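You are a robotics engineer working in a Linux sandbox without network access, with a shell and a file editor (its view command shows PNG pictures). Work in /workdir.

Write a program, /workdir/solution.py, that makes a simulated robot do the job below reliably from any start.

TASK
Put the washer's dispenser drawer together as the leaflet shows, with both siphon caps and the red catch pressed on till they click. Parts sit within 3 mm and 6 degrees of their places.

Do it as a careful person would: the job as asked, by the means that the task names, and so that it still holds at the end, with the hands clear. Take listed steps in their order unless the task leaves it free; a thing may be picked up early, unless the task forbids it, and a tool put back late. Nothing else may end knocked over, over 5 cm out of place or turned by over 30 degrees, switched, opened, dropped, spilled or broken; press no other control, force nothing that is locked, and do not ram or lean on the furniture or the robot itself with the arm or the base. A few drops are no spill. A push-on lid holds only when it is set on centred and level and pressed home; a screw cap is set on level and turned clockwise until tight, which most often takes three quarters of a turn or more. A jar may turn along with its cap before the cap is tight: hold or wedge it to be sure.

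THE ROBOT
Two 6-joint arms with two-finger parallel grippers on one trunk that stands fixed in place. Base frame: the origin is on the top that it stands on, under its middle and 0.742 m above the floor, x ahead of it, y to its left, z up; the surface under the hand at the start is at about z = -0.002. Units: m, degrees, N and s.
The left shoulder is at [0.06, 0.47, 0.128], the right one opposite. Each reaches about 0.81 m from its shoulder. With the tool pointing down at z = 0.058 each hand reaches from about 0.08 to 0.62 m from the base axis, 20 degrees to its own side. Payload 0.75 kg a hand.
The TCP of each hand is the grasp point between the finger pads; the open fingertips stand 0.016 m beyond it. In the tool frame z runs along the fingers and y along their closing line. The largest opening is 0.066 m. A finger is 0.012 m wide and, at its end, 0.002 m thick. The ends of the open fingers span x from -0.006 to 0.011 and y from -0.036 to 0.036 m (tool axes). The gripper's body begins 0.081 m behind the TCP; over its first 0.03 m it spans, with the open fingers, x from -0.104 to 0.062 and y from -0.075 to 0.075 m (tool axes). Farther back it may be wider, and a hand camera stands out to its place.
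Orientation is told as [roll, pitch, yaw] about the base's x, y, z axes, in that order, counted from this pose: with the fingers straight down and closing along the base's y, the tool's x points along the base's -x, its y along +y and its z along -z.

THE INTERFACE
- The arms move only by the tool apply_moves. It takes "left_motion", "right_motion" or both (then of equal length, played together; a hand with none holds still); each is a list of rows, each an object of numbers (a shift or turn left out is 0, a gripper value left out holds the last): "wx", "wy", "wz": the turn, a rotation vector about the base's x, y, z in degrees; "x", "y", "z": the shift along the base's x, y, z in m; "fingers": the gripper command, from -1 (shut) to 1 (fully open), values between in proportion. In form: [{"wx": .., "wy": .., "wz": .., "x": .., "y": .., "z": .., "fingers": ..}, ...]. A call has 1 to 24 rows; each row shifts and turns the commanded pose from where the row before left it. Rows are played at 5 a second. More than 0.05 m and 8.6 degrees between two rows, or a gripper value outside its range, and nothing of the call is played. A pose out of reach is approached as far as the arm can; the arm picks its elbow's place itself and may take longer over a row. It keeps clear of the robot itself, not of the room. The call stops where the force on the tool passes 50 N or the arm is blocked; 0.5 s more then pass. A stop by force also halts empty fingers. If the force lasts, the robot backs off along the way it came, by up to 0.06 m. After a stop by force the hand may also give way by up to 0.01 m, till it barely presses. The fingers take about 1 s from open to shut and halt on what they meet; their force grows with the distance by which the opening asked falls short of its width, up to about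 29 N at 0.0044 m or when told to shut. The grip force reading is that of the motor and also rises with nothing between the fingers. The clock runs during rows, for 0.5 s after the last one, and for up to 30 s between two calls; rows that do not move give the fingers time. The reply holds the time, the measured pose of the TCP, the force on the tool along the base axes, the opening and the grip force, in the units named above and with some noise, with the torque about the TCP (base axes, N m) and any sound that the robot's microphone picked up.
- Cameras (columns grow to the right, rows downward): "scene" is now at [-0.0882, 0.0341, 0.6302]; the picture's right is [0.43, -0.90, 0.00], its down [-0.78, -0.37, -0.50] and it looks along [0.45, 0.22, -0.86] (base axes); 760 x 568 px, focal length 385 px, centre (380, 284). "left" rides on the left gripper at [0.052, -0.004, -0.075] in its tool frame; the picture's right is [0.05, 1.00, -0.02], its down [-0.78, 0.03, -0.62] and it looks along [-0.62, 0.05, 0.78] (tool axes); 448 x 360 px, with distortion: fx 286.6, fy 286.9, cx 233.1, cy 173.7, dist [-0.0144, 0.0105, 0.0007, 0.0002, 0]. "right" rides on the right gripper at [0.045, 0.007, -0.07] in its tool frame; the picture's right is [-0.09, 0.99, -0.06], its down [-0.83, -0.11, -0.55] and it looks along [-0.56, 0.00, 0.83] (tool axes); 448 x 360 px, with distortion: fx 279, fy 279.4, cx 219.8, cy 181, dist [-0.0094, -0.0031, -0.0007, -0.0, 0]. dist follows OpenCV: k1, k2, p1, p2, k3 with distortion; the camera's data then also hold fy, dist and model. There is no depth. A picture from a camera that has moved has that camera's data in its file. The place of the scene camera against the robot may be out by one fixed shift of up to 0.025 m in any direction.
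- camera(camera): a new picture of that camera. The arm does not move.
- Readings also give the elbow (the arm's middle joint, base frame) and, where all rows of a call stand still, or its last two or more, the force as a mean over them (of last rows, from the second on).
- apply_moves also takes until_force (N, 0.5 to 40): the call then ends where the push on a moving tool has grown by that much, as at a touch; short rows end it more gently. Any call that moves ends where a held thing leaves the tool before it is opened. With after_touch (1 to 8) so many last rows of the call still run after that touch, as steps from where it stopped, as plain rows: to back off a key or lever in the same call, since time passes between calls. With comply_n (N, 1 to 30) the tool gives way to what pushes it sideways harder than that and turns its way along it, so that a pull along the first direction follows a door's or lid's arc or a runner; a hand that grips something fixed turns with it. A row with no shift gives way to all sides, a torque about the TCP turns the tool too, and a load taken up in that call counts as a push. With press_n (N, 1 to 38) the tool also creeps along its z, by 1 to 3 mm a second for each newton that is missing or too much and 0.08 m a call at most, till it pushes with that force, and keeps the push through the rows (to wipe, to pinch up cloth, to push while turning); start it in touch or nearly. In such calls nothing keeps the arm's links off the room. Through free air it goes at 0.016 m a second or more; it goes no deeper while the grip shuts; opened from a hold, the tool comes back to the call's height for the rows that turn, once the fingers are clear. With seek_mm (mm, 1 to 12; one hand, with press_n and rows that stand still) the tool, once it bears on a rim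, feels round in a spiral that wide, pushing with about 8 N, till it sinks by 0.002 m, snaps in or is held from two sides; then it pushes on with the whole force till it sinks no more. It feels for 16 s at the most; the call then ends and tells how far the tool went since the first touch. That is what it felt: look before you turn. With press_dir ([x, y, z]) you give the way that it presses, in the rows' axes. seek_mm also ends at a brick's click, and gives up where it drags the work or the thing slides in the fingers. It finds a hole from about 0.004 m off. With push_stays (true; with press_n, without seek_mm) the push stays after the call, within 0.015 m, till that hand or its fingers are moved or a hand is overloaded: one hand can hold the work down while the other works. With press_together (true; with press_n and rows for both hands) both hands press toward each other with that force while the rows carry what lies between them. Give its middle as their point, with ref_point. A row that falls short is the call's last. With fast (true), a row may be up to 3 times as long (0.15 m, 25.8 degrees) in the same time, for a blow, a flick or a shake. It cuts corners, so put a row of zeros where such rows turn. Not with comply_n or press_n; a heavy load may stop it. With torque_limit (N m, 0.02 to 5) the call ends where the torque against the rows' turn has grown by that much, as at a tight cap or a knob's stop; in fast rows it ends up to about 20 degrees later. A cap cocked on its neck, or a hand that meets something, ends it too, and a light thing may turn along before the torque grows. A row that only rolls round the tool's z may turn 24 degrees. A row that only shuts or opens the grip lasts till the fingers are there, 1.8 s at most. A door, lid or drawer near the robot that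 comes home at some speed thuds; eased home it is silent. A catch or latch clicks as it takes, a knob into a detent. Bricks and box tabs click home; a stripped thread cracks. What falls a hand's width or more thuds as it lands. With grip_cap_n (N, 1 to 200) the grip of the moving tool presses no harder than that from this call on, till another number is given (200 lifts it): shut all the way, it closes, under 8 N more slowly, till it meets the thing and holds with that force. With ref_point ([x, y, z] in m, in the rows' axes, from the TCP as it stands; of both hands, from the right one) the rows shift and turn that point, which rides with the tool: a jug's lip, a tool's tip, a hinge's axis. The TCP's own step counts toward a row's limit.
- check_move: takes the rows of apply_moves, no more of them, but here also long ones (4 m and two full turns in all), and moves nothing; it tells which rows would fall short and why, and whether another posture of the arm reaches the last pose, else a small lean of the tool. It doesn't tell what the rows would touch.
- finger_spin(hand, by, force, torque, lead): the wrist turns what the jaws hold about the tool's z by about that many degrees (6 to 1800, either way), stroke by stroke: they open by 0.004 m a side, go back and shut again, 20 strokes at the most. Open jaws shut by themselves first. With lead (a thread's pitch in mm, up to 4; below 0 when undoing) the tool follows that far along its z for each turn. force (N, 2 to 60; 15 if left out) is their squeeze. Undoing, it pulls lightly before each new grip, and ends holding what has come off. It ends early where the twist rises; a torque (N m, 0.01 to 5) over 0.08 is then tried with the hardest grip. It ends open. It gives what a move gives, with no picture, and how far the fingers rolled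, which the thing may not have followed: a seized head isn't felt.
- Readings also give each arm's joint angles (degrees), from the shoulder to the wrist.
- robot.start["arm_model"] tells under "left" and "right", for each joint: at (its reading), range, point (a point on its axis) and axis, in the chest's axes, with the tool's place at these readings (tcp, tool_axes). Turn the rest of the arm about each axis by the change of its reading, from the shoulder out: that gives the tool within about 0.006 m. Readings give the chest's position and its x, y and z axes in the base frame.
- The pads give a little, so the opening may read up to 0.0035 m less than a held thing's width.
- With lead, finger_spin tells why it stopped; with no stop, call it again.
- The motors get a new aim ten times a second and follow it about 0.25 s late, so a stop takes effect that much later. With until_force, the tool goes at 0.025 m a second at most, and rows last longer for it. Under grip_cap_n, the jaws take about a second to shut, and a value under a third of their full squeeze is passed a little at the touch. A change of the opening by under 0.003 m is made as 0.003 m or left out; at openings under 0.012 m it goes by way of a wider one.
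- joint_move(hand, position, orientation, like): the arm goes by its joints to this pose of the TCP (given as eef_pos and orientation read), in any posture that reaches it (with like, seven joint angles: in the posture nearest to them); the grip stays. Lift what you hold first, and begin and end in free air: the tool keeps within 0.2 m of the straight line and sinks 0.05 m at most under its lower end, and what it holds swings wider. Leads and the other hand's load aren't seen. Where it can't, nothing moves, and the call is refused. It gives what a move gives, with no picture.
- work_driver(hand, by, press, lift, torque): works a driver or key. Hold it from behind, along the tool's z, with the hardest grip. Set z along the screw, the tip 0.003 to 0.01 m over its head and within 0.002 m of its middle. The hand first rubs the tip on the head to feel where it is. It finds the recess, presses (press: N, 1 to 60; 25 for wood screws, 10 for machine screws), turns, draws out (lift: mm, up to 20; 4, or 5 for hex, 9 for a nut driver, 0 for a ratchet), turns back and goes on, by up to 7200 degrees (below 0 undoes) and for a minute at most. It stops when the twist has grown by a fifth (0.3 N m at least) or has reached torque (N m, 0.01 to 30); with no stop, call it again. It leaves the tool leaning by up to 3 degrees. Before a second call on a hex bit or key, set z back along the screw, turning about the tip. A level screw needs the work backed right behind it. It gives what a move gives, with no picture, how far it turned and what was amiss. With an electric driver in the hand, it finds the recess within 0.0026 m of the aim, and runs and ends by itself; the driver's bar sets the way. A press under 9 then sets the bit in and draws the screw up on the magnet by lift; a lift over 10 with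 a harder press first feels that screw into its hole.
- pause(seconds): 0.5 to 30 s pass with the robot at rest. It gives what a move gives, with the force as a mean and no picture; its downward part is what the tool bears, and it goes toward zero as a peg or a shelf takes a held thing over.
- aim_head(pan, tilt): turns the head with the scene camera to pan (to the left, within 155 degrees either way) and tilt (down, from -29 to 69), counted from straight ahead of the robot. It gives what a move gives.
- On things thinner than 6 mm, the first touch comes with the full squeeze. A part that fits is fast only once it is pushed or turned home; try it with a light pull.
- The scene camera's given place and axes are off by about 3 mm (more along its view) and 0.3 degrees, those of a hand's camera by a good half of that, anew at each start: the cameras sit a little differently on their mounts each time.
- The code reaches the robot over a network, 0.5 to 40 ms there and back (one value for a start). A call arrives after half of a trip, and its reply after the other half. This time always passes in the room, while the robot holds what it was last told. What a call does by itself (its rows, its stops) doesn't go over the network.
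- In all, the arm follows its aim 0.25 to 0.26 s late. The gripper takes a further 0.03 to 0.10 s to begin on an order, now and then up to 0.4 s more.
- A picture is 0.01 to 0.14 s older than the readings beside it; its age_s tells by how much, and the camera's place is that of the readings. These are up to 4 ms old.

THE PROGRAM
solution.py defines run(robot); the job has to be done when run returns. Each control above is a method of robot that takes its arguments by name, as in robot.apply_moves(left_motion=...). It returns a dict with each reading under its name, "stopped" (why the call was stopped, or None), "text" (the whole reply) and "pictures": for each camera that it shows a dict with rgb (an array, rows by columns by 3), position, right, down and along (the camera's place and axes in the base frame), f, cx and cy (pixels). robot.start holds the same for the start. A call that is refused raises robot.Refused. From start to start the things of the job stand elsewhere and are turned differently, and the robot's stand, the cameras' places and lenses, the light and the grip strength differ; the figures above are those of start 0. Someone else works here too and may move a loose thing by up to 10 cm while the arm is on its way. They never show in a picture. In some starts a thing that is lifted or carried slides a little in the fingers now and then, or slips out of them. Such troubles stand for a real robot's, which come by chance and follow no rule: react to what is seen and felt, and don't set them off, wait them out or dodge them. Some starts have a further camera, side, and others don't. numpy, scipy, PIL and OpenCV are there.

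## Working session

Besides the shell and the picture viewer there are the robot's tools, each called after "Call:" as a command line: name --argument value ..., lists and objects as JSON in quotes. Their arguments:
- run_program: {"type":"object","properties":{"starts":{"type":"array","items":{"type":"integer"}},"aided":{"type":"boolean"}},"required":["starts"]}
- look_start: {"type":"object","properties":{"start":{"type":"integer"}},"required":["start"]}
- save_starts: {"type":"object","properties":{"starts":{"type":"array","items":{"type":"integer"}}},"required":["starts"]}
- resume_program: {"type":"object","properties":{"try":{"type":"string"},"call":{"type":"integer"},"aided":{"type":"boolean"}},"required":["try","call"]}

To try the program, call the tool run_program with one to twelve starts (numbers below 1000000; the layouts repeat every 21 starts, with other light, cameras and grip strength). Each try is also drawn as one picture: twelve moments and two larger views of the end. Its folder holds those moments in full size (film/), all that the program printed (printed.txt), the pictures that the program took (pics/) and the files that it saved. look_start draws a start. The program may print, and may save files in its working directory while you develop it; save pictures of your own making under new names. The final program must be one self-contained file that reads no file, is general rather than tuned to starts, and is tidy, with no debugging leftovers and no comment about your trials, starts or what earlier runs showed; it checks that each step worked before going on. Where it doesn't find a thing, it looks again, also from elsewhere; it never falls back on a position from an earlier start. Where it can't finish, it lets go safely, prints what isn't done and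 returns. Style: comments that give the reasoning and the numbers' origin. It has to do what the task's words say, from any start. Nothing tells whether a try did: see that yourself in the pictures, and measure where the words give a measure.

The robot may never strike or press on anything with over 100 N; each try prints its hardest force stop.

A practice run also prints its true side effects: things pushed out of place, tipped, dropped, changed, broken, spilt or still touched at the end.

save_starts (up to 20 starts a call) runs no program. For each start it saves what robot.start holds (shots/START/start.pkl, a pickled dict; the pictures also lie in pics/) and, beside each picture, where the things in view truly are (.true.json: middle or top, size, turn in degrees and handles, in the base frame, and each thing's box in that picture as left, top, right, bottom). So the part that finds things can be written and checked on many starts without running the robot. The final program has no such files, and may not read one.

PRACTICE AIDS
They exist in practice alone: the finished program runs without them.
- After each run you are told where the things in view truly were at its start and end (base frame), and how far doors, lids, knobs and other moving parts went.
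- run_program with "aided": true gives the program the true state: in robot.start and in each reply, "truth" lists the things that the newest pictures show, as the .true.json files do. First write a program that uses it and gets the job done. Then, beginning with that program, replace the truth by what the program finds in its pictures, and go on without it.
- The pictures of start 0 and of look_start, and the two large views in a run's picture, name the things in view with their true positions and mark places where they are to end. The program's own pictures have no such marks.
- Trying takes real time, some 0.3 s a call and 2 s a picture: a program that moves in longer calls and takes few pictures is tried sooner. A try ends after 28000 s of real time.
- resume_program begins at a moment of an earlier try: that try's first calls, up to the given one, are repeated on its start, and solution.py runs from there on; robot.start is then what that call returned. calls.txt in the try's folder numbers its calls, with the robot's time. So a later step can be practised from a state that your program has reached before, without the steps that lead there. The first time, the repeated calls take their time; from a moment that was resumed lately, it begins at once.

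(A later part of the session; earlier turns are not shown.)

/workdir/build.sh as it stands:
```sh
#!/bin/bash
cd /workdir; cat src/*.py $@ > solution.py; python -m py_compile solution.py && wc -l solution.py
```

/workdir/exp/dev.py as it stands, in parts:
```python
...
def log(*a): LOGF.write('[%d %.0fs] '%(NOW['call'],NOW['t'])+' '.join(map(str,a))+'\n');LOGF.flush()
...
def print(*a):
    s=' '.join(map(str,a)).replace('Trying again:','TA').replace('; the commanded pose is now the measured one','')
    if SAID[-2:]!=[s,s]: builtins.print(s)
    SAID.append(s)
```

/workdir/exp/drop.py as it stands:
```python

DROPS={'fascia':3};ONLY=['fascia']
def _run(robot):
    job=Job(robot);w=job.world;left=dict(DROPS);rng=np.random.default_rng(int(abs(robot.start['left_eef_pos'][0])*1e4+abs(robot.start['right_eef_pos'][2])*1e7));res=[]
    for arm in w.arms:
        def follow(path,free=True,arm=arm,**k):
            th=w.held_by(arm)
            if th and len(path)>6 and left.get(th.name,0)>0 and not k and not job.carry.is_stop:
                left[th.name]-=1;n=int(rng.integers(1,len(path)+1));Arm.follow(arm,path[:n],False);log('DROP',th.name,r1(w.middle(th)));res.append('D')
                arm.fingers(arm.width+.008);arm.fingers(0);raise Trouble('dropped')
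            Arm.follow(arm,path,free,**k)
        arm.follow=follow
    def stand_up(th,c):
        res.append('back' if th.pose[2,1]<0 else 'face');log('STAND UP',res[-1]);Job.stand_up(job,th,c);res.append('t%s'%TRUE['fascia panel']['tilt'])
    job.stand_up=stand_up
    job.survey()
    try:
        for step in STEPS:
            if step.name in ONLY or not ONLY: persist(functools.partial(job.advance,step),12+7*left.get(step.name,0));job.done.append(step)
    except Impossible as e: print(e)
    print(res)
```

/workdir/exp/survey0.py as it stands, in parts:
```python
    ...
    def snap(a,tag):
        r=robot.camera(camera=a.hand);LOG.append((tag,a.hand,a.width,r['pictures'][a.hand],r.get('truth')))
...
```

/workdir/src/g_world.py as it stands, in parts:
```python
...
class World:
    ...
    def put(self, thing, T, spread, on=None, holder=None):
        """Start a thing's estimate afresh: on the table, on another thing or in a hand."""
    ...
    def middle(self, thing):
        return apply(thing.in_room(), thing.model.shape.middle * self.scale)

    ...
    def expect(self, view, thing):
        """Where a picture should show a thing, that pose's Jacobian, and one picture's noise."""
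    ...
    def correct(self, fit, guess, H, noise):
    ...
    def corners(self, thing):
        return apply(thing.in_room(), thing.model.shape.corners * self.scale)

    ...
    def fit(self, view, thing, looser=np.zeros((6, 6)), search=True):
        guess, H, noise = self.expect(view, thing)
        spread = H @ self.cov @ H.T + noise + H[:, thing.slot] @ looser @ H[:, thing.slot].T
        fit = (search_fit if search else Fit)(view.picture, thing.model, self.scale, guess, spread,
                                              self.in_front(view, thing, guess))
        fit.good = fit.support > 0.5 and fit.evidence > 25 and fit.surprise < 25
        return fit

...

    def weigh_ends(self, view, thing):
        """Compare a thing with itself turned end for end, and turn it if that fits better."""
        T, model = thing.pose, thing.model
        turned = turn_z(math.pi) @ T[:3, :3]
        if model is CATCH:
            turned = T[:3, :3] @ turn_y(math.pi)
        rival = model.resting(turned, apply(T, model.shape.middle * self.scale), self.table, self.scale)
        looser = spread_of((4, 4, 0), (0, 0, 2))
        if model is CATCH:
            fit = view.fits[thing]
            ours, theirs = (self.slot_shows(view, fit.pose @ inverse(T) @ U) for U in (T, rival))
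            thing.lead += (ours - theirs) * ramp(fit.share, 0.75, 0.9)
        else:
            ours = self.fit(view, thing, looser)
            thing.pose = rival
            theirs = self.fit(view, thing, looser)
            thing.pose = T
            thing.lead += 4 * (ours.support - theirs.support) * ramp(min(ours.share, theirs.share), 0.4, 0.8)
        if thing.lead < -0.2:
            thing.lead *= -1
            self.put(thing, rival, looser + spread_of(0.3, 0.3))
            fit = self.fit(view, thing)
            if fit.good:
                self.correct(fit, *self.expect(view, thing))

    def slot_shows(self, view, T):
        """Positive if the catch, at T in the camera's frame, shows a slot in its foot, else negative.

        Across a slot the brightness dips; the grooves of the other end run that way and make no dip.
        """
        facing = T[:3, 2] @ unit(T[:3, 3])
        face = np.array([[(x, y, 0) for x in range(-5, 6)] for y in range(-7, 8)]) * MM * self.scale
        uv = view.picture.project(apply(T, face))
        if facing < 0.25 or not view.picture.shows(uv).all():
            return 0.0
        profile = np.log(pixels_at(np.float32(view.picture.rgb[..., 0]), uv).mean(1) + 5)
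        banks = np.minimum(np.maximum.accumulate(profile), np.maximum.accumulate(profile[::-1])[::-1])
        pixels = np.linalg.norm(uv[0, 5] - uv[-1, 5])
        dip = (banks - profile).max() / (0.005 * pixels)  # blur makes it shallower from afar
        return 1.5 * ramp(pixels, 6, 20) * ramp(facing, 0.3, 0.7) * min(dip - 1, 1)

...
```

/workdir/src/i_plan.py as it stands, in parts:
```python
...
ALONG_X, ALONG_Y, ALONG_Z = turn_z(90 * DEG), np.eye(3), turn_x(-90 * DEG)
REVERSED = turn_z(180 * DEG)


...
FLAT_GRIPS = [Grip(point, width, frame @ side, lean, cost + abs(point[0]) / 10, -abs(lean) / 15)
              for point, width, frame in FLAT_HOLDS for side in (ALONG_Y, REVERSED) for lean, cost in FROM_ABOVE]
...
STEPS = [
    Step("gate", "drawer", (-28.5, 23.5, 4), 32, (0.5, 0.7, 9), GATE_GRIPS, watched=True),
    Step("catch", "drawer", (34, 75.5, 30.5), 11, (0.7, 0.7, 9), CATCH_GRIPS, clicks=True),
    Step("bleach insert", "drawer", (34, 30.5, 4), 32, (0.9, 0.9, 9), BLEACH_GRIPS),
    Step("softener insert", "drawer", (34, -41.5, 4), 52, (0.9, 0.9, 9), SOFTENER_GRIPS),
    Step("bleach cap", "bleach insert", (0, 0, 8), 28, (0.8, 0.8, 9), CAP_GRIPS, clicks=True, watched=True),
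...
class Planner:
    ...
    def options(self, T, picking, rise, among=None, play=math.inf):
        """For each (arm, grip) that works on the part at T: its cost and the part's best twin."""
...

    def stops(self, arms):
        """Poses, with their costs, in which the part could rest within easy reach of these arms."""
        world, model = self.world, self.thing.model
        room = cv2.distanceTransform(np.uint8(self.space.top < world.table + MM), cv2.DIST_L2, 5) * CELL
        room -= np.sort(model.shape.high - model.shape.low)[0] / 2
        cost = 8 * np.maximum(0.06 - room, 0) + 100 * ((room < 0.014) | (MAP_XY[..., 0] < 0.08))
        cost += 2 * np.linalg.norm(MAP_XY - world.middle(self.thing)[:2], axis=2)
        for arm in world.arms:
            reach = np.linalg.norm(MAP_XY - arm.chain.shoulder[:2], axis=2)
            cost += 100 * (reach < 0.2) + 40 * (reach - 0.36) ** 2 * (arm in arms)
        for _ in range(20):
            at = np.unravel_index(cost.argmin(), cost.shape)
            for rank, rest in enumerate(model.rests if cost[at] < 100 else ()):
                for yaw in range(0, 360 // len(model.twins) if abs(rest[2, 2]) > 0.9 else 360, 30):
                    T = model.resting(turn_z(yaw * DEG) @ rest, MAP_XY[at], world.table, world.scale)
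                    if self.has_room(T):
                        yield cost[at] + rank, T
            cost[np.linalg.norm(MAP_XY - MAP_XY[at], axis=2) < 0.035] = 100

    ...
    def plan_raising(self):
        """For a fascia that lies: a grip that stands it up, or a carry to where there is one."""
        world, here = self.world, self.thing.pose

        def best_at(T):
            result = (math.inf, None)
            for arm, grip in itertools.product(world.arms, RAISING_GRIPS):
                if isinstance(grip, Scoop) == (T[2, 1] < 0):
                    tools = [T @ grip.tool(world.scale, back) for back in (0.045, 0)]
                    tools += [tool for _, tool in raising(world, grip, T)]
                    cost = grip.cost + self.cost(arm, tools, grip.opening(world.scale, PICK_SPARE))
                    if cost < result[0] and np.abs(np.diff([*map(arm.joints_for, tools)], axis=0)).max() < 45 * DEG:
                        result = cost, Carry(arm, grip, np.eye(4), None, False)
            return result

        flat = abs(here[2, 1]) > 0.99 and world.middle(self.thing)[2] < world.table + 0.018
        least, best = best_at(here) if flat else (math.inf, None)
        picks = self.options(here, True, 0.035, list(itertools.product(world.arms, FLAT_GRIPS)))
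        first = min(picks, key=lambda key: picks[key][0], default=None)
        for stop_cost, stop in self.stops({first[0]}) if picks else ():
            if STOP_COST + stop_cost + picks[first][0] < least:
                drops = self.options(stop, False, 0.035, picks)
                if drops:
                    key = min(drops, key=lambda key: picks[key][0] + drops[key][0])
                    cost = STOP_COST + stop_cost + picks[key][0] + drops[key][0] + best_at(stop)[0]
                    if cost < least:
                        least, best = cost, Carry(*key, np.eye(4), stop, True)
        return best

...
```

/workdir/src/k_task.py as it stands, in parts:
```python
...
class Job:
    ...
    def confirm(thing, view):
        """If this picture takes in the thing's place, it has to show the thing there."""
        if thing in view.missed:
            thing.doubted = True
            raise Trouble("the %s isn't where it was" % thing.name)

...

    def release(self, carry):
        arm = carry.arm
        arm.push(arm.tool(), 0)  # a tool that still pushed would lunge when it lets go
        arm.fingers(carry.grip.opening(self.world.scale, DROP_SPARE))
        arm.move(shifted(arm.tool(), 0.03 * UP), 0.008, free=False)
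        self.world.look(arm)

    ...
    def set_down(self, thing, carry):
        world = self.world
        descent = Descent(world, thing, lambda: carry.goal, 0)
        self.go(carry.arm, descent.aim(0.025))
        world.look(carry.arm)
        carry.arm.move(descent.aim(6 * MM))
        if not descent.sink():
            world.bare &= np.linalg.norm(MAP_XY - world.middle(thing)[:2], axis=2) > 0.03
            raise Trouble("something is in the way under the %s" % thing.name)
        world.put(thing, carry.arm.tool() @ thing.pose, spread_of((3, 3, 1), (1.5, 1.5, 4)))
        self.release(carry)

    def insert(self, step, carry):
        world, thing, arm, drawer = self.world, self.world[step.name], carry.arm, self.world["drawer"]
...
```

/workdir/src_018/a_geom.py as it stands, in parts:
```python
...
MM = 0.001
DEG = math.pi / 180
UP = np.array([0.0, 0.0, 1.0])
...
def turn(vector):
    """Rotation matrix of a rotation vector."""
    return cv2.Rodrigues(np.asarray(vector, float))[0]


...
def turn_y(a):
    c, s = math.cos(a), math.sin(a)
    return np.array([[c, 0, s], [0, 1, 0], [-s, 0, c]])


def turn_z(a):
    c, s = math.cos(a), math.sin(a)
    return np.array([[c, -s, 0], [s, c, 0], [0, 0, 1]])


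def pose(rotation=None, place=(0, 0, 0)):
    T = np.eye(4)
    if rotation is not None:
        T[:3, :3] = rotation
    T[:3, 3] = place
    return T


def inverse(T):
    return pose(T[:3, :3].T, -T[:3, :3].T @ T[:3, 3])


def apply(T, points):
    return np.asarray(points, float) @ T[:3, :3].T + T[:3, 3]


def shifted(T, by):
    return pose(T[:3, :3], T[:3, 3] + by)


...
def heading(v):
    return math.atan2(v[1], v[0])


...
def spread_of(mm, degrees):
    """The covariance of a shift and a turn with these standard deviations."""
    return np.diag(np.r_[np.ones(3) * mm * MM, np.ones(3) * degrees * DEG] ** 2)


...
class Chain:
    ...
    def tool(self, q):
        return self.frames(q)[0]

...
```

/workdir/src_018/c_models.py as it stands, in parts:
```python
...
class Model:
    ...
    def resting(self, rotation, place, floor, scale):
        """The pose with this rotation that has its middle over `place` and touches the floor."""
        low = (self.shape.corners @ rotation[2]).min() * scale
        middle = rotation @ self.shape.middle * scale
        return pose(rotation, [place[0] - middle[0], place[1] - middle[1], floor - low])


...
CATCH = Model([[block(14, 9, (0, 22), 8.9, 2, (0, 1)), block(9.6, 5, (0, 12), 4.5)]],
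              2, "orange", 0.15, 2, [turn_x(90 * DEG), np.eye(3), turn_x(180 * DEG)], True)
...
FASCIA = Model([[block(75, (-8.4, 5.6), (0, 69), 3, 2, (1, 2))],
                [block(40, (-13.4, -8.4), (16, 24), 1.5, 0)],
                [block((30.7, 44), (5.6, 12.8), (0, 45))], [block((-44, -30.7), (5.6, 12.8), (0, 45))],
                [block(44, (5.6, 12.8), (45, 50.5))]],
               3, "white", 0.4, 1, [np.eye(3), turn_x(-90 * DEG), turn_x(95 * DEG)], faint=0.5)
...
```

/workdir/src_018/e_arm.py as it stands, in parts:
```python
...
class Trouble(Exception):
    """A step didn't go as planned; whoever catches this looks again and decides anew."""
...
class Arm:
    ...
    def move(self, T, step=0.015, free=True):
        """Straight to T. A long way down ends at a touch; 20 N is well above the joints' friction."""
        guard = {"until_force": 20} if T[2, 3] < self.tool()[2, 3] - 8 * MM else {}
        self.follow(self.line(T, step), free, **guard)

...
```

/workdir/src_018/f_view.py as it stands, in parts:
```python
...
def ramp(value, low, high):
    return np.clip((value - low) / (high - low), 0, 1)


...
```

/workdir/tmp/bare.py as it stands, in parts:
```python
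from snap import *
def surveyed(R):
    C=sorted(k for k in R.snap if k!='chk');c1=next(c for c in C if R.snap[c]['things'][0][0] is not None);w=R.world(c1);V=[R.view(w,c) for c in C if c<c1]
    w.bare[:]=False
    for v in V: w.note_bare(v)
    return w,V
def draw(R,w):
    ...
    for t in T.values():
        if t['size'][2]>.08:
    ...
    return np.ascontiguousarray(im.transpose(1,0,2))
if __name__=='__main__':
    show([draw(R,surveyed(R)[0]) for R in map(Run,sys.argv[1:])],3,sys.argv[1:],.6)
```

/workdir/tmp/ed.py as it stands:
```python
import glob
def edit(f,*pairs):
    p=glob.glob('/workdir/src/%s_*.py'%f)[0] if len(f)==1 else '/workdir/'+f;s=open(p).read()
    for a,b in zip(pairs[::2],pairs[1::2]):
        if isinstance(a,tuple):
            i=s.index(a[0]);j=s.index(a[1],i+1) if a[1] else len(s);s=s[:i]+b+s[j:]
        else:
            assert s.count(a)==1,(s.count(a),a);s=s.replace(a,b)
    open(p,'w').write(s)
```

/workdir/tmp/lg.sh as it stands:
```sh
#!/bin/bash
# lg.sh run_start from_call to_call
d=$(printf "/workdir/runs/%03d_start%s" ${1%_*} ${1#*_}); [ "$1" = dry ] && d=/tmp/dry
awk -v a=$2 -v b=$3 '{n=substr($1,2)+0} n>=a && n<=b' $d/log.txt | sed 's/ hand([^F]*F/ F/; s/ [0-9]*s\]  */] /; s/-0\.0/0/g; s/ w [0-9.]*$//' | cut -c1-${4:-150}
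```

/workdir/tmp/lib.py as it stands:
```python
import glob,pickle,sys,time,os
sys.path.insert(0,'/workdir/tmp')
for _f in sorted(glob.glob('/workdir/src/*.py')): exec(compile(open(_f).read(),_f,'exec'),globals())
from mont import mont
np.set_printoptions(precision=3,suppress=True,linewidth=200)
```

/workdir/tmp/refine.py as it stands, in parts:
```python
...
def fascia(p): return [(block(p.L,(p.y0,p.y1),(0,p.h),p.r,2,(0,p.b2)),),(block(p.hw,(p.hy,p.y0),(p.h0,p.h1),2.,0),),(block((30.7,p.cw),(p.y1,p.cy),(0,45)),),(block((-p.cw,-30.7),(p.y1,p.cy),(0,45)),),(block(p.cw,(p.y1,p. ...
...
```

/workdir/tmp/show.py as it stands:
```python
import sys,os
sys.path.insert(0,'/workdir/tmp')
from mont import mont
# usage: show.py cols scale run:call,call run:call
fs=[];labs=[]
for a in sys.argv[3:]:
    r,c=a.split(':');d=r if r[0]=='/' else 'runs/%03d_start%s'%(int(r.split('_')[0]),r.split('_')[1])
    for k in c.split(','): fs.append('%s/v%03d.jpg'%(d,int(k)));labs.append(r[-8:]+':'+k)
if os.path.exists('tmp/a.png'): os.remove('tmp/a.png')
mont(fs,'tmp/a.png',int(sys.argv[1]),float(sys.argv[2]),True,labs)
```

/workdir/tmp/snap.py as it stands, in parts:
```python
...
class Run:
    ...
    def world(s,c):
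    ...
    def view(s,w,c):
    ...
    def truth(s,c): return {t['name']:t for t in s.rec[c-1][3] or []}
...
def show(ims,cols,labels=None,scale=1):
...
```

```bash
cd /workdir/tmp && export OMP_NUM_THREADS=1 OPENBLAS_NUM_THREADS=1 && cat > fs.py <<'E'
from snap import *
for r in sys.argv[1:]:
    r,lo,hi=(r+':0:9999').split(':')[:3]
    R=Run(r);print(r);C=sorted(k for k in R.snap if k!='chk');L=open(R.d+'/log.txt').read().split('\n')
    for i,l in enumerate(L):
        m=re.search(r'\[(\d+) .*(PICK fascia.*|TROUBLE.*|DROP.*)',l)
        if not m or not int(lo)<=int(m[1])<=(int(hi) or 9999): continue
        if 'PICK' not in l: print('   ',m[1],m[2][:50]);continue
        c=next(k for k in C if k>int(m[1]));w=R.world(c);th=w['fascia'];t=R.truth(c).get('fascia panel')
        ws=[x.split(' w ')[1] for x in L[i+1:i+16] if ' F (' in x]
        if t and th.pose is not None: print(m[1],m[2].split()[2][0],'ew',m[2].split()[-1],'w',min(map(float,ws)),'err',np.round((w.middle(th)-t['centre'])/MM),'up',th.pose[2,:3].round(2),'h%.0f'%(heading(th.pose[:3,0])/DEG),'lead %.1f'%th.lead,'true',t['centre'],t['yaw'],t['tilt'])
E
python fs.py 20_15 20_2:0:330 20_9
```

```text
20_15
64 r ew 14.5 w 13.9 err [ 2.  2. -0.] up [0. 0. 1.] h-38 lead 3.4 true [0.168, -0.227, 0.034] -38.0 0
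90 l ew 14.5 w 13.9 err [ 0.  2. -1.] up [0.03 0.02 1.  ] h60 lead 3.4 true [0.129, -0.012, 0.034] 60.0 0
    104 DROP fascia (145.4 -9.6 80.9)
    106 TROUBLE dropped
131 r ew 5.7 w 3.5 err [ 2.  2. -0.] up [-0.    0.99 -0.11] h77 lead 3.4 true [0.19, -0.069, 0.01] 77.0 96
154 r ew 13.8 w 13.3 err [ 1.  0. -1.] up [ 0.01  0.99 -0.12] h30 lead 3.4 true [0.179, -0.103, 0.01] 30.0 96
204 r ew 14.4 w 13.9 err [ 1.  1. -1.] up [ 0.01 -0.99  0.12] h31 lead 1.8 true [0.21, -0.156, 0.01] 30.0 96
236 r ew 14.4 w 19.2 err [-5.  2. -5.] up [0. 0. 1.] h31 lead 3.9 true [0.227, -0.172, 0.034] 30.0 180
    248 TROUBLE the grip on the fascia missed
252 r ew 14.4 w 19.2 err [ 1. -0. -4.] up [ 0.06 -0.1   0.99] h31 lead 3.9 true [0.23, -0.175, 0.034] 30.0 180
    264 TROUBLE the grip on the fascia missed
273 r ew 14.4 w 19.1 err [-5.  8. -5.] up [ 0.02 -0.06  1.  ] h30 lead 3.9 true [0.233, -0.181, 0.034] 31.0 180
    285 TROUBLE the grip on the fascia missed
294 r ew 14.4 w 19.1 err [-5.  8. -5.] up [ 0.01 -0.07  1.  ] h30 lead 3.9 true [0.236, -0.186, 0.034] 31.0 180
    306 TROUBLE the grip on the fascia missed
315 r ew 14.4 w 19.2 err [ 1. 11. -5.] up [ 0.01 -0.05  1.  ] h30 lead 3.9 true [0.238, -0.19, 0.034] 31.0 180
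    327 TROUBLE the grip on the fascia missed
331 r ew 14.4 w 30.0 err [ 5.  1. -5.] up [ 0.01 -0.09  1.  ] h31 lead 3.9 true [0.241, -0.195, 0.034] 31.0 180
    334 TROUBLE the fascia isn't where it was
337 r ew 14.4 w 19.1 err [ 5.  1. -5.] up [ 0.01 -0.09  1.  ] h31 lead 3.9 true [0.241, -0.195, 0.034] 31.0 180
    349 TROUBLE the grip on the fascia missed
353 r ew 14.4 w 19.1 err [ 3.  1. -4.] up [ 0.02 -0.1   0.99] h31 lead 3.9 true [0.245, -0.201, 0.034] 31.0 180
    365 TROUBLE the grip on the fascia missed
372 r ew 14.4 w 19.1 err [-1.  1. -2.] up [ 0.01 -0.04  1.  ] h31 lead 3.9 true [0.248, -0.206, 0.034] 31.0 180
    385 TROUBLE the grip on the fascia missed
394 r ew 14.4 w 19.2 err [ 2. 13. -5.] up [ 0.01 -0.06  1.  ] h31 lead 3.9 true [0.251, -0.211, 0.034] 31.0 180
    406 TROUBLE the grip on the fascia missed
410 r ew 14.4 w 19.1 err [ 4.  1. -4.] up [ 0.02 -0.1   0.99] h32 lead 3.9 true [0.254, -0.216, 0.034] 31.0 180
    422 TROUBLE the grip on the fascia missed
429 r ew 14.4 w 19.2 err [-1.  2. -2.] up [ 0.01 -0.04  1.  ] h31 lead 3.9 true [0.256, -0.22, 0.034] 31.0 180
    442 TROUBLE the grip on the fascia missed
449 r ew 14.4 w 19.3 err [-1.  2. -2.] up [ 0.01 -0.04  1.  ] h31 lead 3.9 true [0.259, -0.224, 0.034] 32.0 180
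    462 TROUBLE the grip on the fascia missed
466 r ew 14.4 w 19.1 err [ 2. -0. -3.] up [ 0.04 -0.1   0.99] h32 lead 3.9 true [0.261, -0.228, 0.034] 31.0 180
    478 TROUBLE the grip on the fascia missed
487 r ew 14.4 w 30.0 err [-5.  7. -5.] up [ 0.02 -0.07  1.  ] h31 lead 3.9 true [0.265, -0.233, 0.034] 31.0 180
    492 TROUBLE the fascia isn't where it was
496 r ew 14.4 w 30.0 err [ 4.  1. -4.] up [ 0.01 -0.09  1.  ] h32 lead 3.9 true [0.265, -0.233, 0.034] 31.0 180
    499 TROUBLE the fascia isn't where it was
502 r ew 14.4 w 19.1 err [ 4.  1. -4.] up [ 0.01 -0.09  1.  ] h32 lead 3.9 true [0.265, -0.233, 0.034] 31.0 180
    514 TROUBLE the grip on the fascia missed
518 r ew 14.4 w 19.1 err [ 4.  1. -5.] up [ 0.02 -0.1   1.  ] h32 lead 3.9 true [0.267, -0.238, 0.034] 31.0 180
    530 TROUBLE the grip on the fascia missed
558 r ew 14.4 w 30.0 err [-0.  1.  0.] up [-0.   -0.02  1.  ] h-148 lead 1.2 true [0.27, -0.242, 0.034] 32.0 180
    563 TROUBLE the fascia isn't where it was
575 r ew 14.4 w 30.0 err [-0. -0.  1.] up [-0.    0.01  1.  ] h-148 lead 2.0 true [0.27, -0.242, 0.034] 32.0 180
    580 TROUBLE the fascia isn't where it was
592 r ew 14.4 w 30.0 err [-0. -0.  1.] up [-0.    0.01  1.  ] h-148 lead 1.0 true [0.27, -0.242, 0.034] 32.0 180
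    595 TROUBLE the fascia isn't where it was
604 r ew 14.4 w 30.0 err [-0.  0.  1.] up [-0.    0.01  1.  ] h-148 lead 1.2 true [0.27, -0.242, 0.034] 32.0 180
    607 TROUBLE the fascia isn't where it was
618 r ew 14.4 w 30.0 err [-0.  0.  1.] up [-0.    0.01  1.  ] h-148 lead 1.1 true [0.27, -0.242, 0.034] 32.0 180
    621 TROUBLE the fascia isn't where it was
632 r ew 14.4 w 30.0 err [-0.  0.  1.] up [-0.    0.01  1.  ] h-148 lead 1.0 true [0.27, -0.242, 0.034] 32.0 180
    635 TROUBLE the fascia isn't where it was
638 r ew 14.4 w 14.0 err [-0.  0.  1.] up [-0.    0.01  1.  ] h-148 lead 2.0 true [0.27, -0.242, 0.034] 32.0 180
    651 TROUBLE stopped in row 11 (right hand): the held t
658 r ew 14.4 w 30.0 err [-3.  1.  0.] up [-0.  0.  1.] h65 lead 1.2 true [0.261, -0.201, 0.034] 65.0 180
    661 TROUBLE the fascia isn't where it was
667 r ew 14.4 w 30.0 err [-2.  1.  0.] up [-0. -0.  1.] h65 lead 0.8 true [0.261, -0.201, 0.034] 65.0 180
    671 TROUBLE the fascia isn't where it was
20_2
39 l ew 13.9 w 13.1 err [-3.  1.  1.] up [0. 0. 1.] h-122 lead 3.1 true [0.208, -0.021, 0.028] -122.0 0
    52 DROP fascia (163.4 241.0 117.4)
    54 TROUBLE dropped
    70 TROUBLE no grip takes the fascia to its place
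93 l ew 8.0 w 3.0 err [-3.  2. -1.] up [-0. -1. -0.] h164 lead 1.7 true [0.216, 0.302, 0.007] 164.0 90
    105 TROUBLE the grip on the fascia missed
108 l ew 8.0 w 3.2 err [-4.  3.  1.] up [-0. -1.  0.] h164 lead 1.9 true [0.217, 0.301, 0.005] 164.0 96
    120 TROUBLE the grip on the fascia missed
123 l ew 8.0 w 3.2 err [-3.  3.  0.] up [-0. -1.  0.] h164 lead 2.6 true [0.216, 0.3, 0.005] 164.0 96
    135 TROUBLE the grip on the fascia missed
138 l ew 8.0 w 3.2 err [-3.  3.  0.] up [-0. -1.  0.] h164 lead 3.2 true [0.216, 0.3, 0.005] 164.0 96
    150 TROUBLE the grip on the fascia missed
153 l ew 8.0 w 3.2 err [-3.  4.  0.] up [-0. -1.  0.] h164 lead 3.2 true [0.216, 0.299, 0.005] 164.0 96
    165 TROUBLE the grip on the fascia missed
168 l ew 8.0 w 3.0 err [-3.  1. -1.] up [-0.01 -1.    0.1 ] h164 lead 3.2 true [0.215, 0.297, 0.005] 164.0 96
    180 TROUBLE the grip on the fascia missed
183 l ew 8.0 w 3.0 err [-4.  0. -1.] up [-0.02 -0.99  0.1 ] h164 lead 3.2 true [0.218, 0.305, 0.005] 164.0 96
    195 TROUBLE the grip on the fascia missed
198 l ew 8.0 w 3.2 err [-4.  1. -1.] up [-0.01 -1.    0.09] h165 lead 3.2 true [0.22, 0.311, 0.005] 165.0 96
    210 TROUBLE the grip on the fascia missed
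213 l ew 8.0 w 3.2 err [-4.  0. -1.] up [-0.01 -1.    0.07] h164 lead 3.2 true [0.218, 0.305, 0.005] 164.0 96
    225 TROUBLE the grip on the fascia missed
228 l ew 8.0 w 3.2 err [-4.  2. -1.] up [-0.   -1.    0.02] h164 lead 3.2 true [0.217, 0.303, 0.005] 164.0 96
    240 TROUBLE the grip on the fascia missed
243 l ew 8.0 w 3.2 err [-4.  2. -1.] up [-0.   -1.    0.02] h164 lead 3.2 true [0.217, 0.303, 0.005] 165.0 96
    255 TROUBLE the grip on the fascia missed
258 l ew 8.0 w 3.2 err [-4.  3. -1.] up [-0.   -1.    0.02] h164 lead 3.2 true [0.217, 0.302, 0.005] 165.0 96
    270 TROUBLE the grip on the fascia missed
273 l ew 8.0 w 3.0 err [-4.  1. -1.] up [-0.01 -1.    0.1 ] h165 lead 3.2 true [0.217, 0.301, 0.005] 165.0 96
    285 TROUBLE the grip on the fascia missed
288 l ew 8.0 w 3.0 err [-3.  1. -1.] up [-0.01 -0.99  0.11] h165 lead 3.2 true [0.217, 0.301, 0.005] 165.0 96
    300 TROUBLE the grip on the fascia missed
303 l ew 8.0 w 3.0 err [-2.  2. -1.] up [-0.01 -0.99  0.11] h165 lead 3.2 true [0.216, 0.3, 0.005] 165.0 96
    315 TROUBLE the grip on the fascia missed
318 l ew 8.0 w 3.0 err [-4.  1. -2.] up [-0.01 -0.99  0.1 ] h165 lead 3.2 true [0.219, 0.308, 0.005] 165.0 96
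    330 TROUBLE the grip on the fascia missed
20_9
39 l ew 13.5 w 12.5 err [-2. -1. -1.] up [-0.  0.  1.] h124 lead 3.8 true [0.253, -0.058, 0.026] 125.0 0
    52 DROP fascia (201.7 8.4 124.6)
    54 TROUBLE dropped
59 l ew 13.5 w 12.5 err [-1. -1. -1.] up [-0. -0.  1.] h46 lead 2.8 true [0.238, 0.052, 0.026] 46.0 0
    73 DROP fascia (143.9 77.1 141.5)
    75 TROUBLE dropped
    81 TROUBLE no grip takes the fascia to its place
    85 TROUBLE no grip takes the fascia to its place
    89 TROUBLE no grip takes the fascia to its place
    93 TROUBLE no grip takes the fascia to its place
    97 TROUBLE no grip takes the fascia to its place
    101 TROUBLE no grip takes the fascia to its place
    105 TROUBLE no grip takes the fascia to its place
    109 TROUBLE no grip takes the fascia to its place
    113 TROUBLE no grip takes the fascia to its place
    117 TROUBLE no grip takes the fascia to its place
121 l ew 5.3 w 2.6 err [-2. -0. -1.] up [ 0.01  1.   -0.08] h-42 lead 3.7 true [0.121, 0.009, 0.004] -41.0 96
146 l ew 12.9 w 11.9 err [-2. -1. -2.] up [ 0.01  0.99 -0.11] h-60 lead 3.7 true [0.312, 0.315, 0.004] -60.0 96
192 l ew 12.9 w 11.9 err [-3. -1. -1.] up [ 0.01  1.   -0.1 ] h-47 lead 1.9 true [0.273, 0.297, 0.004] -47.0 96
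241 l ew 13.5 w 0.0 err [-1. -0. -2.] up [-0.   -0.99  0.12] h-20 lead 2.1 true [0.249, 0.294, 0.004] -20.0 96
    256 TROUBLE the grip on the fascia missed
272 l ew 12.9 w 11.9 err [-2. -2. -1.] up [-0.    1.   -0.09] h-30 lead 2.6 true [0.242, 0.278, 0.004] -30.0 96
299 l ew 12.9 w 11.9 err [-1. -2. -1.] up [-0.    1.   -0.09] h150 lead 3.4 true [0.396, 0.426, 0.004] 150.0 96
328 l ew 13.5 w 12.5 err [ 0. -0. -1.] up [-0.    0.02  1.  ] h149 lead 3.4 true [0.395, 0.423, 0.026] 150.0 0
    344 DROP fascia (241.6 127.2 142.0)
    346 TROUBLE dropped
383 l ew 7.8 w 6.6 err [-1. -1. -1.] up [-0.   -1.   -0.01] h-175 lead 1.1 true [0.423, 0.093, 0.005] -175.0 90
    395 TROUBLE stopped in row 6 (left hand): the held thi
408 l ew 7.8 w 0.0 err [-1. -2. -1.] up [-0. -1. -0.] h-171 lead 0.7 true [0.422, 0.106, 0.005] -171.0 90
    420 TROUBLE the grip on the fascia missed
428 l ew 7.8 w 6.6 err [-1. -2. -1.] up [-0. -1. -0.] h-171 lead 1.1 true [0.422, 0.106, 0.005] -171.0 90
    442 TROUBLE stopped in row 21 (left hand): the held th
    517 TROUBLE the catch hasn't been found yet
519 l ew 7.8 w 6.6 err [-1. -1.  0.] up [-0.   -1.    0.01] h-70 lead 3.5 true [0.338, 0.216, 0.005] -70.0 90
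545 l ew 13.5 w 12.5 err [-2. -1.  0.] up [-0.02 -1.    0.06] h150 lead 3.5 true [0.37, 0.234, 0.005] 150.0 90
576 l ew 13.5 w 12.5 err [-2. -1.  1.] up [-0.01 -0.    1.  ] h149 lead 3.5 true [0.383, 0.243, 0.026] 150.0 0
```

```bash
cd /workdir/tmp && export OMP_NUM_THREADS=1 OPENBLAS_NUM_THREADS=1 && python - <<'E'
from snap import *
for r,a,b in(('20_15',154,195),('20_9',146,186),('20_9',192,232),('20_9',299,328),('20_6',130,220)):
    R=Run(r)
    print(r,[(c,t['tilt'],t['centre'][2]) for c in sorted(k for k in R.snap if k!='chk') if a<c<b for t in [R.truth(c).get('fascia panel')] if t])
E
./lg.sh 20_15 164 190 120; cd ..; python tmp/show.py 3 .6 20_15:204,258,558 20_2:108,112 20_9:241
```

```text
20_15 [(158, 96, 0.01), (160, 96, 0.01), (175, 0, 0.058), (184, 96, 0.01), (188, 96, 0.01), (191, 96, 0.01), (194, 96, 0.01)]
20_9 [(151, 96, 0.004), (153, 96, 0.004), (168, 1, 0.051), (176, 96, 0.004), (180, 96, 0.004), (183, 96, 0.004), (185, 96, 0.004)]
20_9 [(197, 96, 0.004), (199, 96, 0.004), (214, 4, 0.049), (222, 96, 0.004), (226, 96, 0.004), (229, 96, 0.004), (231, 96, 0.004)]
20_9 [(303, 96, 0.004), (305, 96, 0.004), (320, 1, 0.052)]
20_6 [(132, 96, 0.008), (135, 96, 0.008), (137, 96, 0.008), (152, 1, 0.051), (160, 0, 0.029), (165, 0, 0.029), (167, 0, 0.029), (174, 0, 0.064), (180, 1, 0.1), (181, 1, 0.1), (183, 1, 0.087), (184, 1, 0.087), (208, 1, 0.063), (209, 1, 0.063)]
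[164] (-0.3 0.2 -0.7)(0.2 0.1 -0.1) F (-3.3 -3.4 2.7)
[165] (-0.6 -1.2 0.1)(0.2 0.0 -0.2) F (-1.9 -2.5 2.4)
[166] in hand (0 0.0 0.0)(0 0 0) F (-0.4 1.1 -5.7)
[167] in hand (0 0.0 0.0)(0 0 0) F (-0.1 -0.5 -4.4)
[168] in hand (0 0.0 0.0)(0 0 0) F (-2.5 -5.8 -0.5)
[169] in hand (0 0.0 0.0)(0 0 0) F (-1.8 -5.4 -1.3)
[170] in hand (0 0.0 0.0)(0 0 0) F (-1.0 -7.2 -1.3)
[171] in hand (0 0.0 0.0)(0 0 0) F (-1.5 -7.5 -0.8)
[172] in hand (0 0.0 0.0)(0 0 0) F (-2.0 -8.3 -1.4)
[172] LOWER fascia to (180.5 -101.8 -1.7) mouth 0.0
[173] (1.7 -1.8 29.8)(-0.1 -1.2 0.0) F (0.2 2.0 -5.0)
[174] (0.6 -0.1 24.8)(-0.2 -0.2 0.1) F (-1.3 -5.5 -1.2)
[175] look r fascia 0.85/640/0 block 0.77/244/1 gate 0.75/42/0 
[176] (-0.7 -0.3 6.4)(0.1 -0.1 0.1) F (-1.3 0.9 1.9)
[176] sink
[177] (-0.3 -0.4 3.9)(0 -0.1 0.0) F (-0.6 -4.9 0.3)
[178] (-0.1 -0.1 0.6)(0 -0.1 0.1) F (-0.4 -5.6 1.1)
[179] (0.1 0.1 0.4)(0.1 -0.1 0.3) F (-2.1 -5.2 4.8)
[180] (0.2 0.1 0.4)(0.1 -0.1 0.3) F (-1.8 -0.7 10.4)
[180] SUNK True (0.1 0.2 0.4)
[184] look r block 0.78/337/1 gate 0.77/102/1 MISSED ['fascia']
[184] STEP fascia 
[184] INSPECT fascia 3.4
[188] look r drawer 0.81/172/0 MISSED ['fascia'][ WARN:0@0.014] global loadsave.cpp:275 findDecoder imread_('runs/020_start15/v258.jpg'): can't open/read file: check file path/integrity
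Traceback (most recent call last):
  File "/workdir/tmp/show.py", line 10, in <module>
    mont(fs,'tmp/a.png',int(sys.argv[1]),float(sys.argv[2]),True,labs)
    ~~~~^^^^^^^^^^^^^^^^^^^^^^^^^^^^^^^^^^^^^^^^^^^^^^^^^^^^^^^^^^^^^^
  File "/workdir/tmp/mont.py", line 6, in mont
    if rot: im=im[::-1,::-1]
               ~~^^^^^^^^^^^
TypeError: 'NoneType' object is not subscriptable
```

View /workdir/tmp/a.png

```text
The path /workdir/tmp/a.png does not exist. Please provide a valid path.
```

```bash
cd /workdir/tmp && export OMP_NUM_THREADS=1 OPENBLAS_NUM_THREADS=1 && cat > t5.py <<'E'
from snap import *
ims=[]
for r in sys.argv[1:]:
    R=Run(r);o=[];last=None;n=0
    for c in sorted(k for k in R.snap if k!='chk'):
        t=R.truth(c).get('fascia panel')
        if not t or t['tilt'] not in(90,96) or t['centre'][2]>.013 or R.snap[c]['things'][1][0] is None or R.snap[c]['things'][1][1]: continue
        key=(t['yaw']//5,t['tilt']);n=n+1 if key==last else 0;last=key
        if n>4: continue
        w=R.world(c);v=R.view(w,c);th=w['fascia'];S=[]
        for rest in FASCIA.rests[1:][::1 if t['tilt']==90 else -1]:
            for a in(0,180):
                w.put(th,FASCIA.resting(turn_z((t['yaw']+a)*DEG)@rest,t['centre'],w.table,w.scale),spread_of((4,4,.3),(.3,.3,2)));S.append(w.fit(v,th))
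        if S[0].share>.5: o.append('%d%s %.2f(%s)'%(c,'b' if t['tilt']==90 else 'f',S[0].support,' '.join('%.0f'%(100*(S[0].support-f.support)) for f in S[1:])))
    print(r,'; '.join(o))
E
python t5.py 20_15 20_2 20_9 & python t5.py 20_6 19_6 19_2 18_6 18_15 13_2 >o2; wait; cat o2
```

```text
20_15 111f 0.82(20 4 13); 116f 0.74(29 7 9); 158f 0.64(24 28 16); 160f 0.64(55 43 1); 184f 0.85(35 34 43); 188f 0.87(20 1 7)
20_2 67b 0.66(0 -4 11); 70b 0.87(15 26 32); 72b 0.81(8 11 19); 74b 0.86(8 19 23); 77b 0.73(-2 6 15); 108f 0.87(23 8 13); 111f 0.79(26 7 14); 113f 0.77(39 9 16); 123f 0.85(22 7 12); 126f 0.78(26 7 15); 198f 0.85(21 7 15); 201f 0.76(27 12 16); 203f 0.75(30 9 16); 213f 0.85(22 9 14); 216f 0.79(26 12 17); 218f 0.78(28 9 18); 228f 0.85(21 6 11); 231f 0.79(25 8 16); 243f 0.85(22 6 12); 246f 0.80(27 9 17); 248f 0.77(30 8 17); 258f 0.85(21 6 11); 261f 0.80(26 9 18)
20_9 81f 0.75(24 7 9); 85f 0.74(23 7 9); 89f 0.75(24 8 9); 93f 0.75(24 7 9); 97f 0.74(25 8 9); 146f 0.78(23 14 15); 151f 0.60(16 11 5); 153f 0.61(14 14 14); 176f 0.78(45 14 23); 180f 0.84(32 13 17); 183f 0.82(44 33 43); 185f 0.79(38 32 38); 188f 0.80(35 16 21); 222f 0.81(38 27 22); 226f 0.80(24 5 9); 229f 0.84(44 33 42); 231f 0.79(41 27 30); 234f 0.80(34 22 20); 260f 0.65(19 8 13); 263f 0.71(21 6 13); 265f 0.51(9 -5 7); 268f 0.82(28 30 39); 272f 0.79(30 23 29); 299f 0.78(31 14 13); 303f 0.74(37 28 14); 305f 0.70(51 21 34); 357b 0.79(5 20 22); 360b 0.84(4 23 28); 362b 0.84(9 21 28); 365b 0.83(4 22 20); 367b 0.82(1 25 21); 447b 0.86(1 13 27); 450b 0.75(2 17 13); 453b 0.89(13 40 31); 456b 0.83(9 42 27); 459b 0.80(6 23 37); 545b 0.73(-4 15 21); 549b 0.94(27 22 37); 551b 0.93(30 36 36)
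20_6 70b 0.89(6 27 26); 73b 0.83(7 24 27); 75b 0.77(6 27 19); 80b 0.92(21 21 26); 82b 0.90(25 25 29); 132f 0.78(14 9 9); 135f 0.75(27 13 11); 137f 0.78(32 13 18)
19_6 70b 0.87(1 20 27); 73b 0.84(6 24 31); 75b 0.78(4 27 19); 78b 0.89(16 37 30); 82b 0.92(21 25 25); 131b 0.78(7 24 23); 134b 0.92(13 33 33); 138b 0.95(22 40 26); 140b 0.95(26 53 25); 156b 0.81(-4 12 17); 159b 0.87(3 20 16); 162b 0.77(8 21 22); 164b 0.85(7 26 26); 167b 0.92(15 32 45); 224f 0.77(24 7 10); 227f 0.83(31 19 27); 230f 0.77(18 4 9); 232f 0.76(31 27 35); 235f 0.85(24 9 13)
19_2 63f 0.79(19 8 11); 65f 0.82(21 9 12); 67f 0.81(21 8 12); 69f 0.82(22 9 12); 71f 0.81(20 7 11)
18_6 390b 0.85(8 25 21); 393b 0.79(2 29 24); 395b 0.85(4 17 23); 398b 0.85(6 26 33); 400b 0.85(2 21 17)
18_15 481b 0.87(2 16 25); 484b 0.75(-3 21 21); 486b 0.81(6 23 27); 489b 0.82(-0 23 24); 491b 0.83(1 18 19)
13_2 657b 0.84(1 20 18); 660b 0.83(-2 13 25); 662b 0.86(4 31 29); 665b 0.84(1 23 32); 667b 0.86(3 21 20)
```

```bash
cd /workdir/tmp && export OMP_NUM_THREADS=1 OPENBLAS_NUM_THREADS=1 && ./lg.sh 20_9 76 89 160; cat > t6.py <<'E'
from bare import *
R=Run('20_9');b=surveyed(R)[0].bare;w=R.world(89);w.bare=b;th=w['fascia'];P=Planner(w,STEPS[-1])
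picks=P.options(th.pose,True,.035,list(itertools.product(w.arms,FLAT_GRIPS)));print({(k[0].hand,FLAT_GRIPS.index(k[1])):round(v[0],1) for k,v in picks.items()})
first=min(picks,key=lambda k:picks[k][0])
print(collections.Counter((round(float(c),1),*apply(T,FASCIA.shape.middle)[:2].round(2).tolist()) for c,T in P.stops({first[0]}) if T[2,1]>.9))
show([draw(R,w)],1,None,.8)
E
python t6.py
```

```text
[78] look l drawer 0.74/497/2 block 0.70/133/0 gate 0.70/66/0 sC 0.91/108/1 bC 0.88/71/0 
[78] found fascia (119.1 8.3 2.7) up 09 lead 0.7 n 1
[78] INSPECT fascia 0.7
[81] look l drawer 0.84/200/0 fascia 0.73/430/5 block 0.82/82/0 
[81] TROUBLE no grip takes the fascia to its place
[81] STEP fascia 
[81] INSPECT fascia 1.7
[85] look l drawer 0.83/200/0 fascia 0.74/434/2 block 0.83/81/1 
[85] TROUBLE no grip takes the fascia to its place
[85] STEP fascia 
[85] INSPECT fascia 2.7
[89] look l drawer 0.84/201/1 fascia 0.74/439/2 block 0.86/85/0 
[89] TROUBLE no grip takes the fascia to its place
[89] STEP fascia 
[89] INSPECT fascia 3.7
{('left', 12): np.float64(1.4), ('left', 13): np.float64(0.2), ('left', 15): np.float64(1.5), ('left', 22): np.float64(1.2), ('left', 24): np.float64(4.0), ('left', 25): np.float64(2.0), ('left', 27): np.float64(2.4), ('left', 29): np.float64(3.6), ('left', 34): np.float64(2.5), ('left', 36): np.float64(1.9), ('left', 37): np.float64(2.0), ('left', 38): np.float64(2.0), ('left', 39): np.float64(2.4), ('left', 40): np.float64(5.6), ('left', 41): np.float64(2.9), ('left', 42): np.float64(1.9), ('left', 43): np.float64(2.0), ('left', 44): np.float64(2.0), ('left', 46): np.float64(2.5), ('right', 12): np.float64(0.7), ('right', 13): np.float64(0.2), ('right', 15): np.float64(0.5), ('right', 17): np.float64(1.0), ('right', 22): np.float64(0.6), ('right',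 25): np.float64(3.4), ('right', 27): np.float64(5.4), ('right', 34): np.float64(4.1), ('right', 36): np.float64(1.9), ('right', 37): np.float64(2.0), ('right', 38): np.float64(2.0), ('right', 39): np.float64(2.4), ('right', 40): np.float64(4.8), ('right', 41): np.float64(6.3), ('right', 42): np.float64(1.9), ('right', 43): np.float64(2.0), ('right', 44): np.float64(2.0), ('right', 46): np.float64(2.5)}
Counter({(2.7, 0.16, -0.0): 4, (2.8, 0.13, -0.02): 3, (2.8, 0.3, 0.09): 2, (2.9, 0.27, 0.06): 2, (2.9, 0.29, 0.3): 2, (2.8, 0.12, -0.02): 1})
```

```bash
cd /workdir/tmp && export OMP_NUM_THREADS=1 OPENBLAS_NUM_THREADS=1 && cat > e1.py <<'E'
from ed import edit
edit('i','def stops(self, arms):','def stops(self, arms, places=20):','        for _ in range(20):\n            at =','        for _ in range(places):\n            at =',
'self.stops({first[0]}) if picks','self.stops({first[0]}, 60) if picks',
'''        flat = abs(here[2, 1]) > 0.99 and world.middle(self.thing)[2] < world.table + 0.018
        least, best = best_at(here) if flat else''','''        least, best = best_at(here) if world.lies_flat(self.thing) else''')
edit('g',('    def weigh_ends(self','    def slot_shows'),'''    def lies_flat(self, fascia):
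        return abs(fascia.pose[2, 1]) > 0.99 and self.middle(fascia)[2] < self.table + 0.018

    def weigh_ends(self, view, thing):
        """Compare a thing with itself turned end for end, or a fallen fascia also with itself
        turned over, and turn it if that fits better."""
        T, model, middle = thing.pose, thing.model, self.middle(thing)
        turned = [T[:3, :3] @ turn_y(math.pi) if model is CATCH else REVERSED @ T[:3, :3]]
        if model is FASCIA and self.lies_flat(thing):
            over = turn_z(heading(T[:3, 0])) @ model.rests[2 if T[2, 1] < 0 else 1]
            turned += [over, REVERSED @ over]
        elif model is FASCIA and T[2, 2] < 0.9:
            turned = [T[:3, :3] @ turn(math.pi * axis) for axis in np.eye(3)]
        rivals = [model.resting(rotation, middle, self.corners(thing)[:, 2].min(), self.scale) for rotation in turned]
        looser = spread_of((4, 4, 0), (0, 0, 2))
        if model is CATCH:
            fit, rival = view.fits[thing], rivals[0]
            ours, theirs = (self.slot_shows(view, fit.pose @ inverse(T) @ U) for U in (T, rival))
            thing.lead += (ours - theirs) * ramp(fit.share, 0.75, 0.9)
        else:
            fits = []
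            for thing.pose in rivals + [T]:
                fits.append((self.fit(view, thing, looser), thing.pose))
            ours, (theirs, rival) = fits.pop()[0], max(fits, key=lambda option: option[0].support)
            thing.lead += 4 * (ours.support - theirs.support) * ramp(min(ours.share, theirs.share), 0.4, 0.8)
        if thing.lead < -0.2:
            thing.lead *= -1
            self.put(thing, rival, looser + spread_of(0.3, 0.3))
            fit = self.fit(view, thing)
            if fit.good:
                self.correct(fit, *self.expect(view, thing))

''')
edit('i','REVERSED = turn_z(180 * DEG)\n','')
edit('k','''            thing.doubted = True
            raise Trouble("the grip on''','''            thing.doubted, thing.lead = True, 0
            raise Trouble("the grip on''','''    def release(self, carry):
''','''    def release(self, carry, way=UP):
''','arm.move(shifted(arm.tool(), 0.03 * UP), 0.008, free=False)\n        self.world.look','arm.move(shifted(arm.tool(), 0.03 * way), 0.008, free=False)\n        self.world.look',
'''(1.5, 1.5, 4)))
        self.release(carry)
''','''(1.5, 1.5, 4)))
        # Straight up, a finger between the fascia's guides would hook the bridge.
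        self.release(carry, -carry.arm.tool()[:3, 2] if thing.model is FASCIA else UP)
''')
E
python e1.py; grep -n "FINGERS_DOWN =\|^def turn" ../src/a_geom.py; sed -n 1,30p ../src/a_geom.py
```

```text
28:def turn(vector):
33:def turn_vector(matrix):
37:def turn_x(a):
42:def turn_y(a):
47:def turn_z(a):
108:FINGERS_DOWN = np.diag([-1.0, 1.0, -1.0])  # the tool's axes at orientation [0, 0, 0]
import collections
import copy
import functools
import itertools
import math
import re

import cv2
import numpy as np
from scipy import ndimage
from scipy.spatial import ConvexHull
from scipy.spatial.transform import Rotation

MM = 0.001
DEG = math.pi / 180
UP = np.array([0.0, 0.0, 1.0])


# ----------------------------------------------------------------------------------------
# Poses (4 x 4 matrices, metres and radians)
# ----------------------------------------------------------------------------------------

def unit(v):
    v = np.asarray(v, float)
    return v / (np.linalg.norm(v, axis=-1, keepdims=True) + 1e-12)


def turn(vector):
    """Rotation matrix of a rotation vector."""
    return cv2.Rodrigues(np.asarray(vector, float))[0]
```

```bash
cd /workdir/tmp && export OMP_NUM_THREADS=1 OPENBLAS_NUM_THREADS=1 && cat > e1.py <<'E'
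from ed import edit
edit('a',"at orientation [0, 0, 0]\n","at orientation [0, 0, 0]\nREVERSED = turn_z(180 * DEG)\n")
edit('g','T, model, middle = thing.pose, thing.model, self.middle(thing)','T, model, floor = thing.pose, thing.model, self.table',
'''np.eye(3)]
        rivals = [model.resting(rotation, middle, self.corners(thing)[:, 2].min(), self.scale) for''','''np.eye(3)]
            floor = self.corners(thing)[:, 2].min()
        rivals = [model.resting(rotation, self.middle(thing), floor, self.scale) for''')
edit('exp/drop.py',"DROPS={'fascia':3};ONLY=['fascia']","DROPS={'fascia':3};ONLY=[]","len(path)>6","len(path)>5")
E
python e1.py; cd ..; ./build.sh exp/dev.py exp/drop.py
```

```text
2348 solution.py
```

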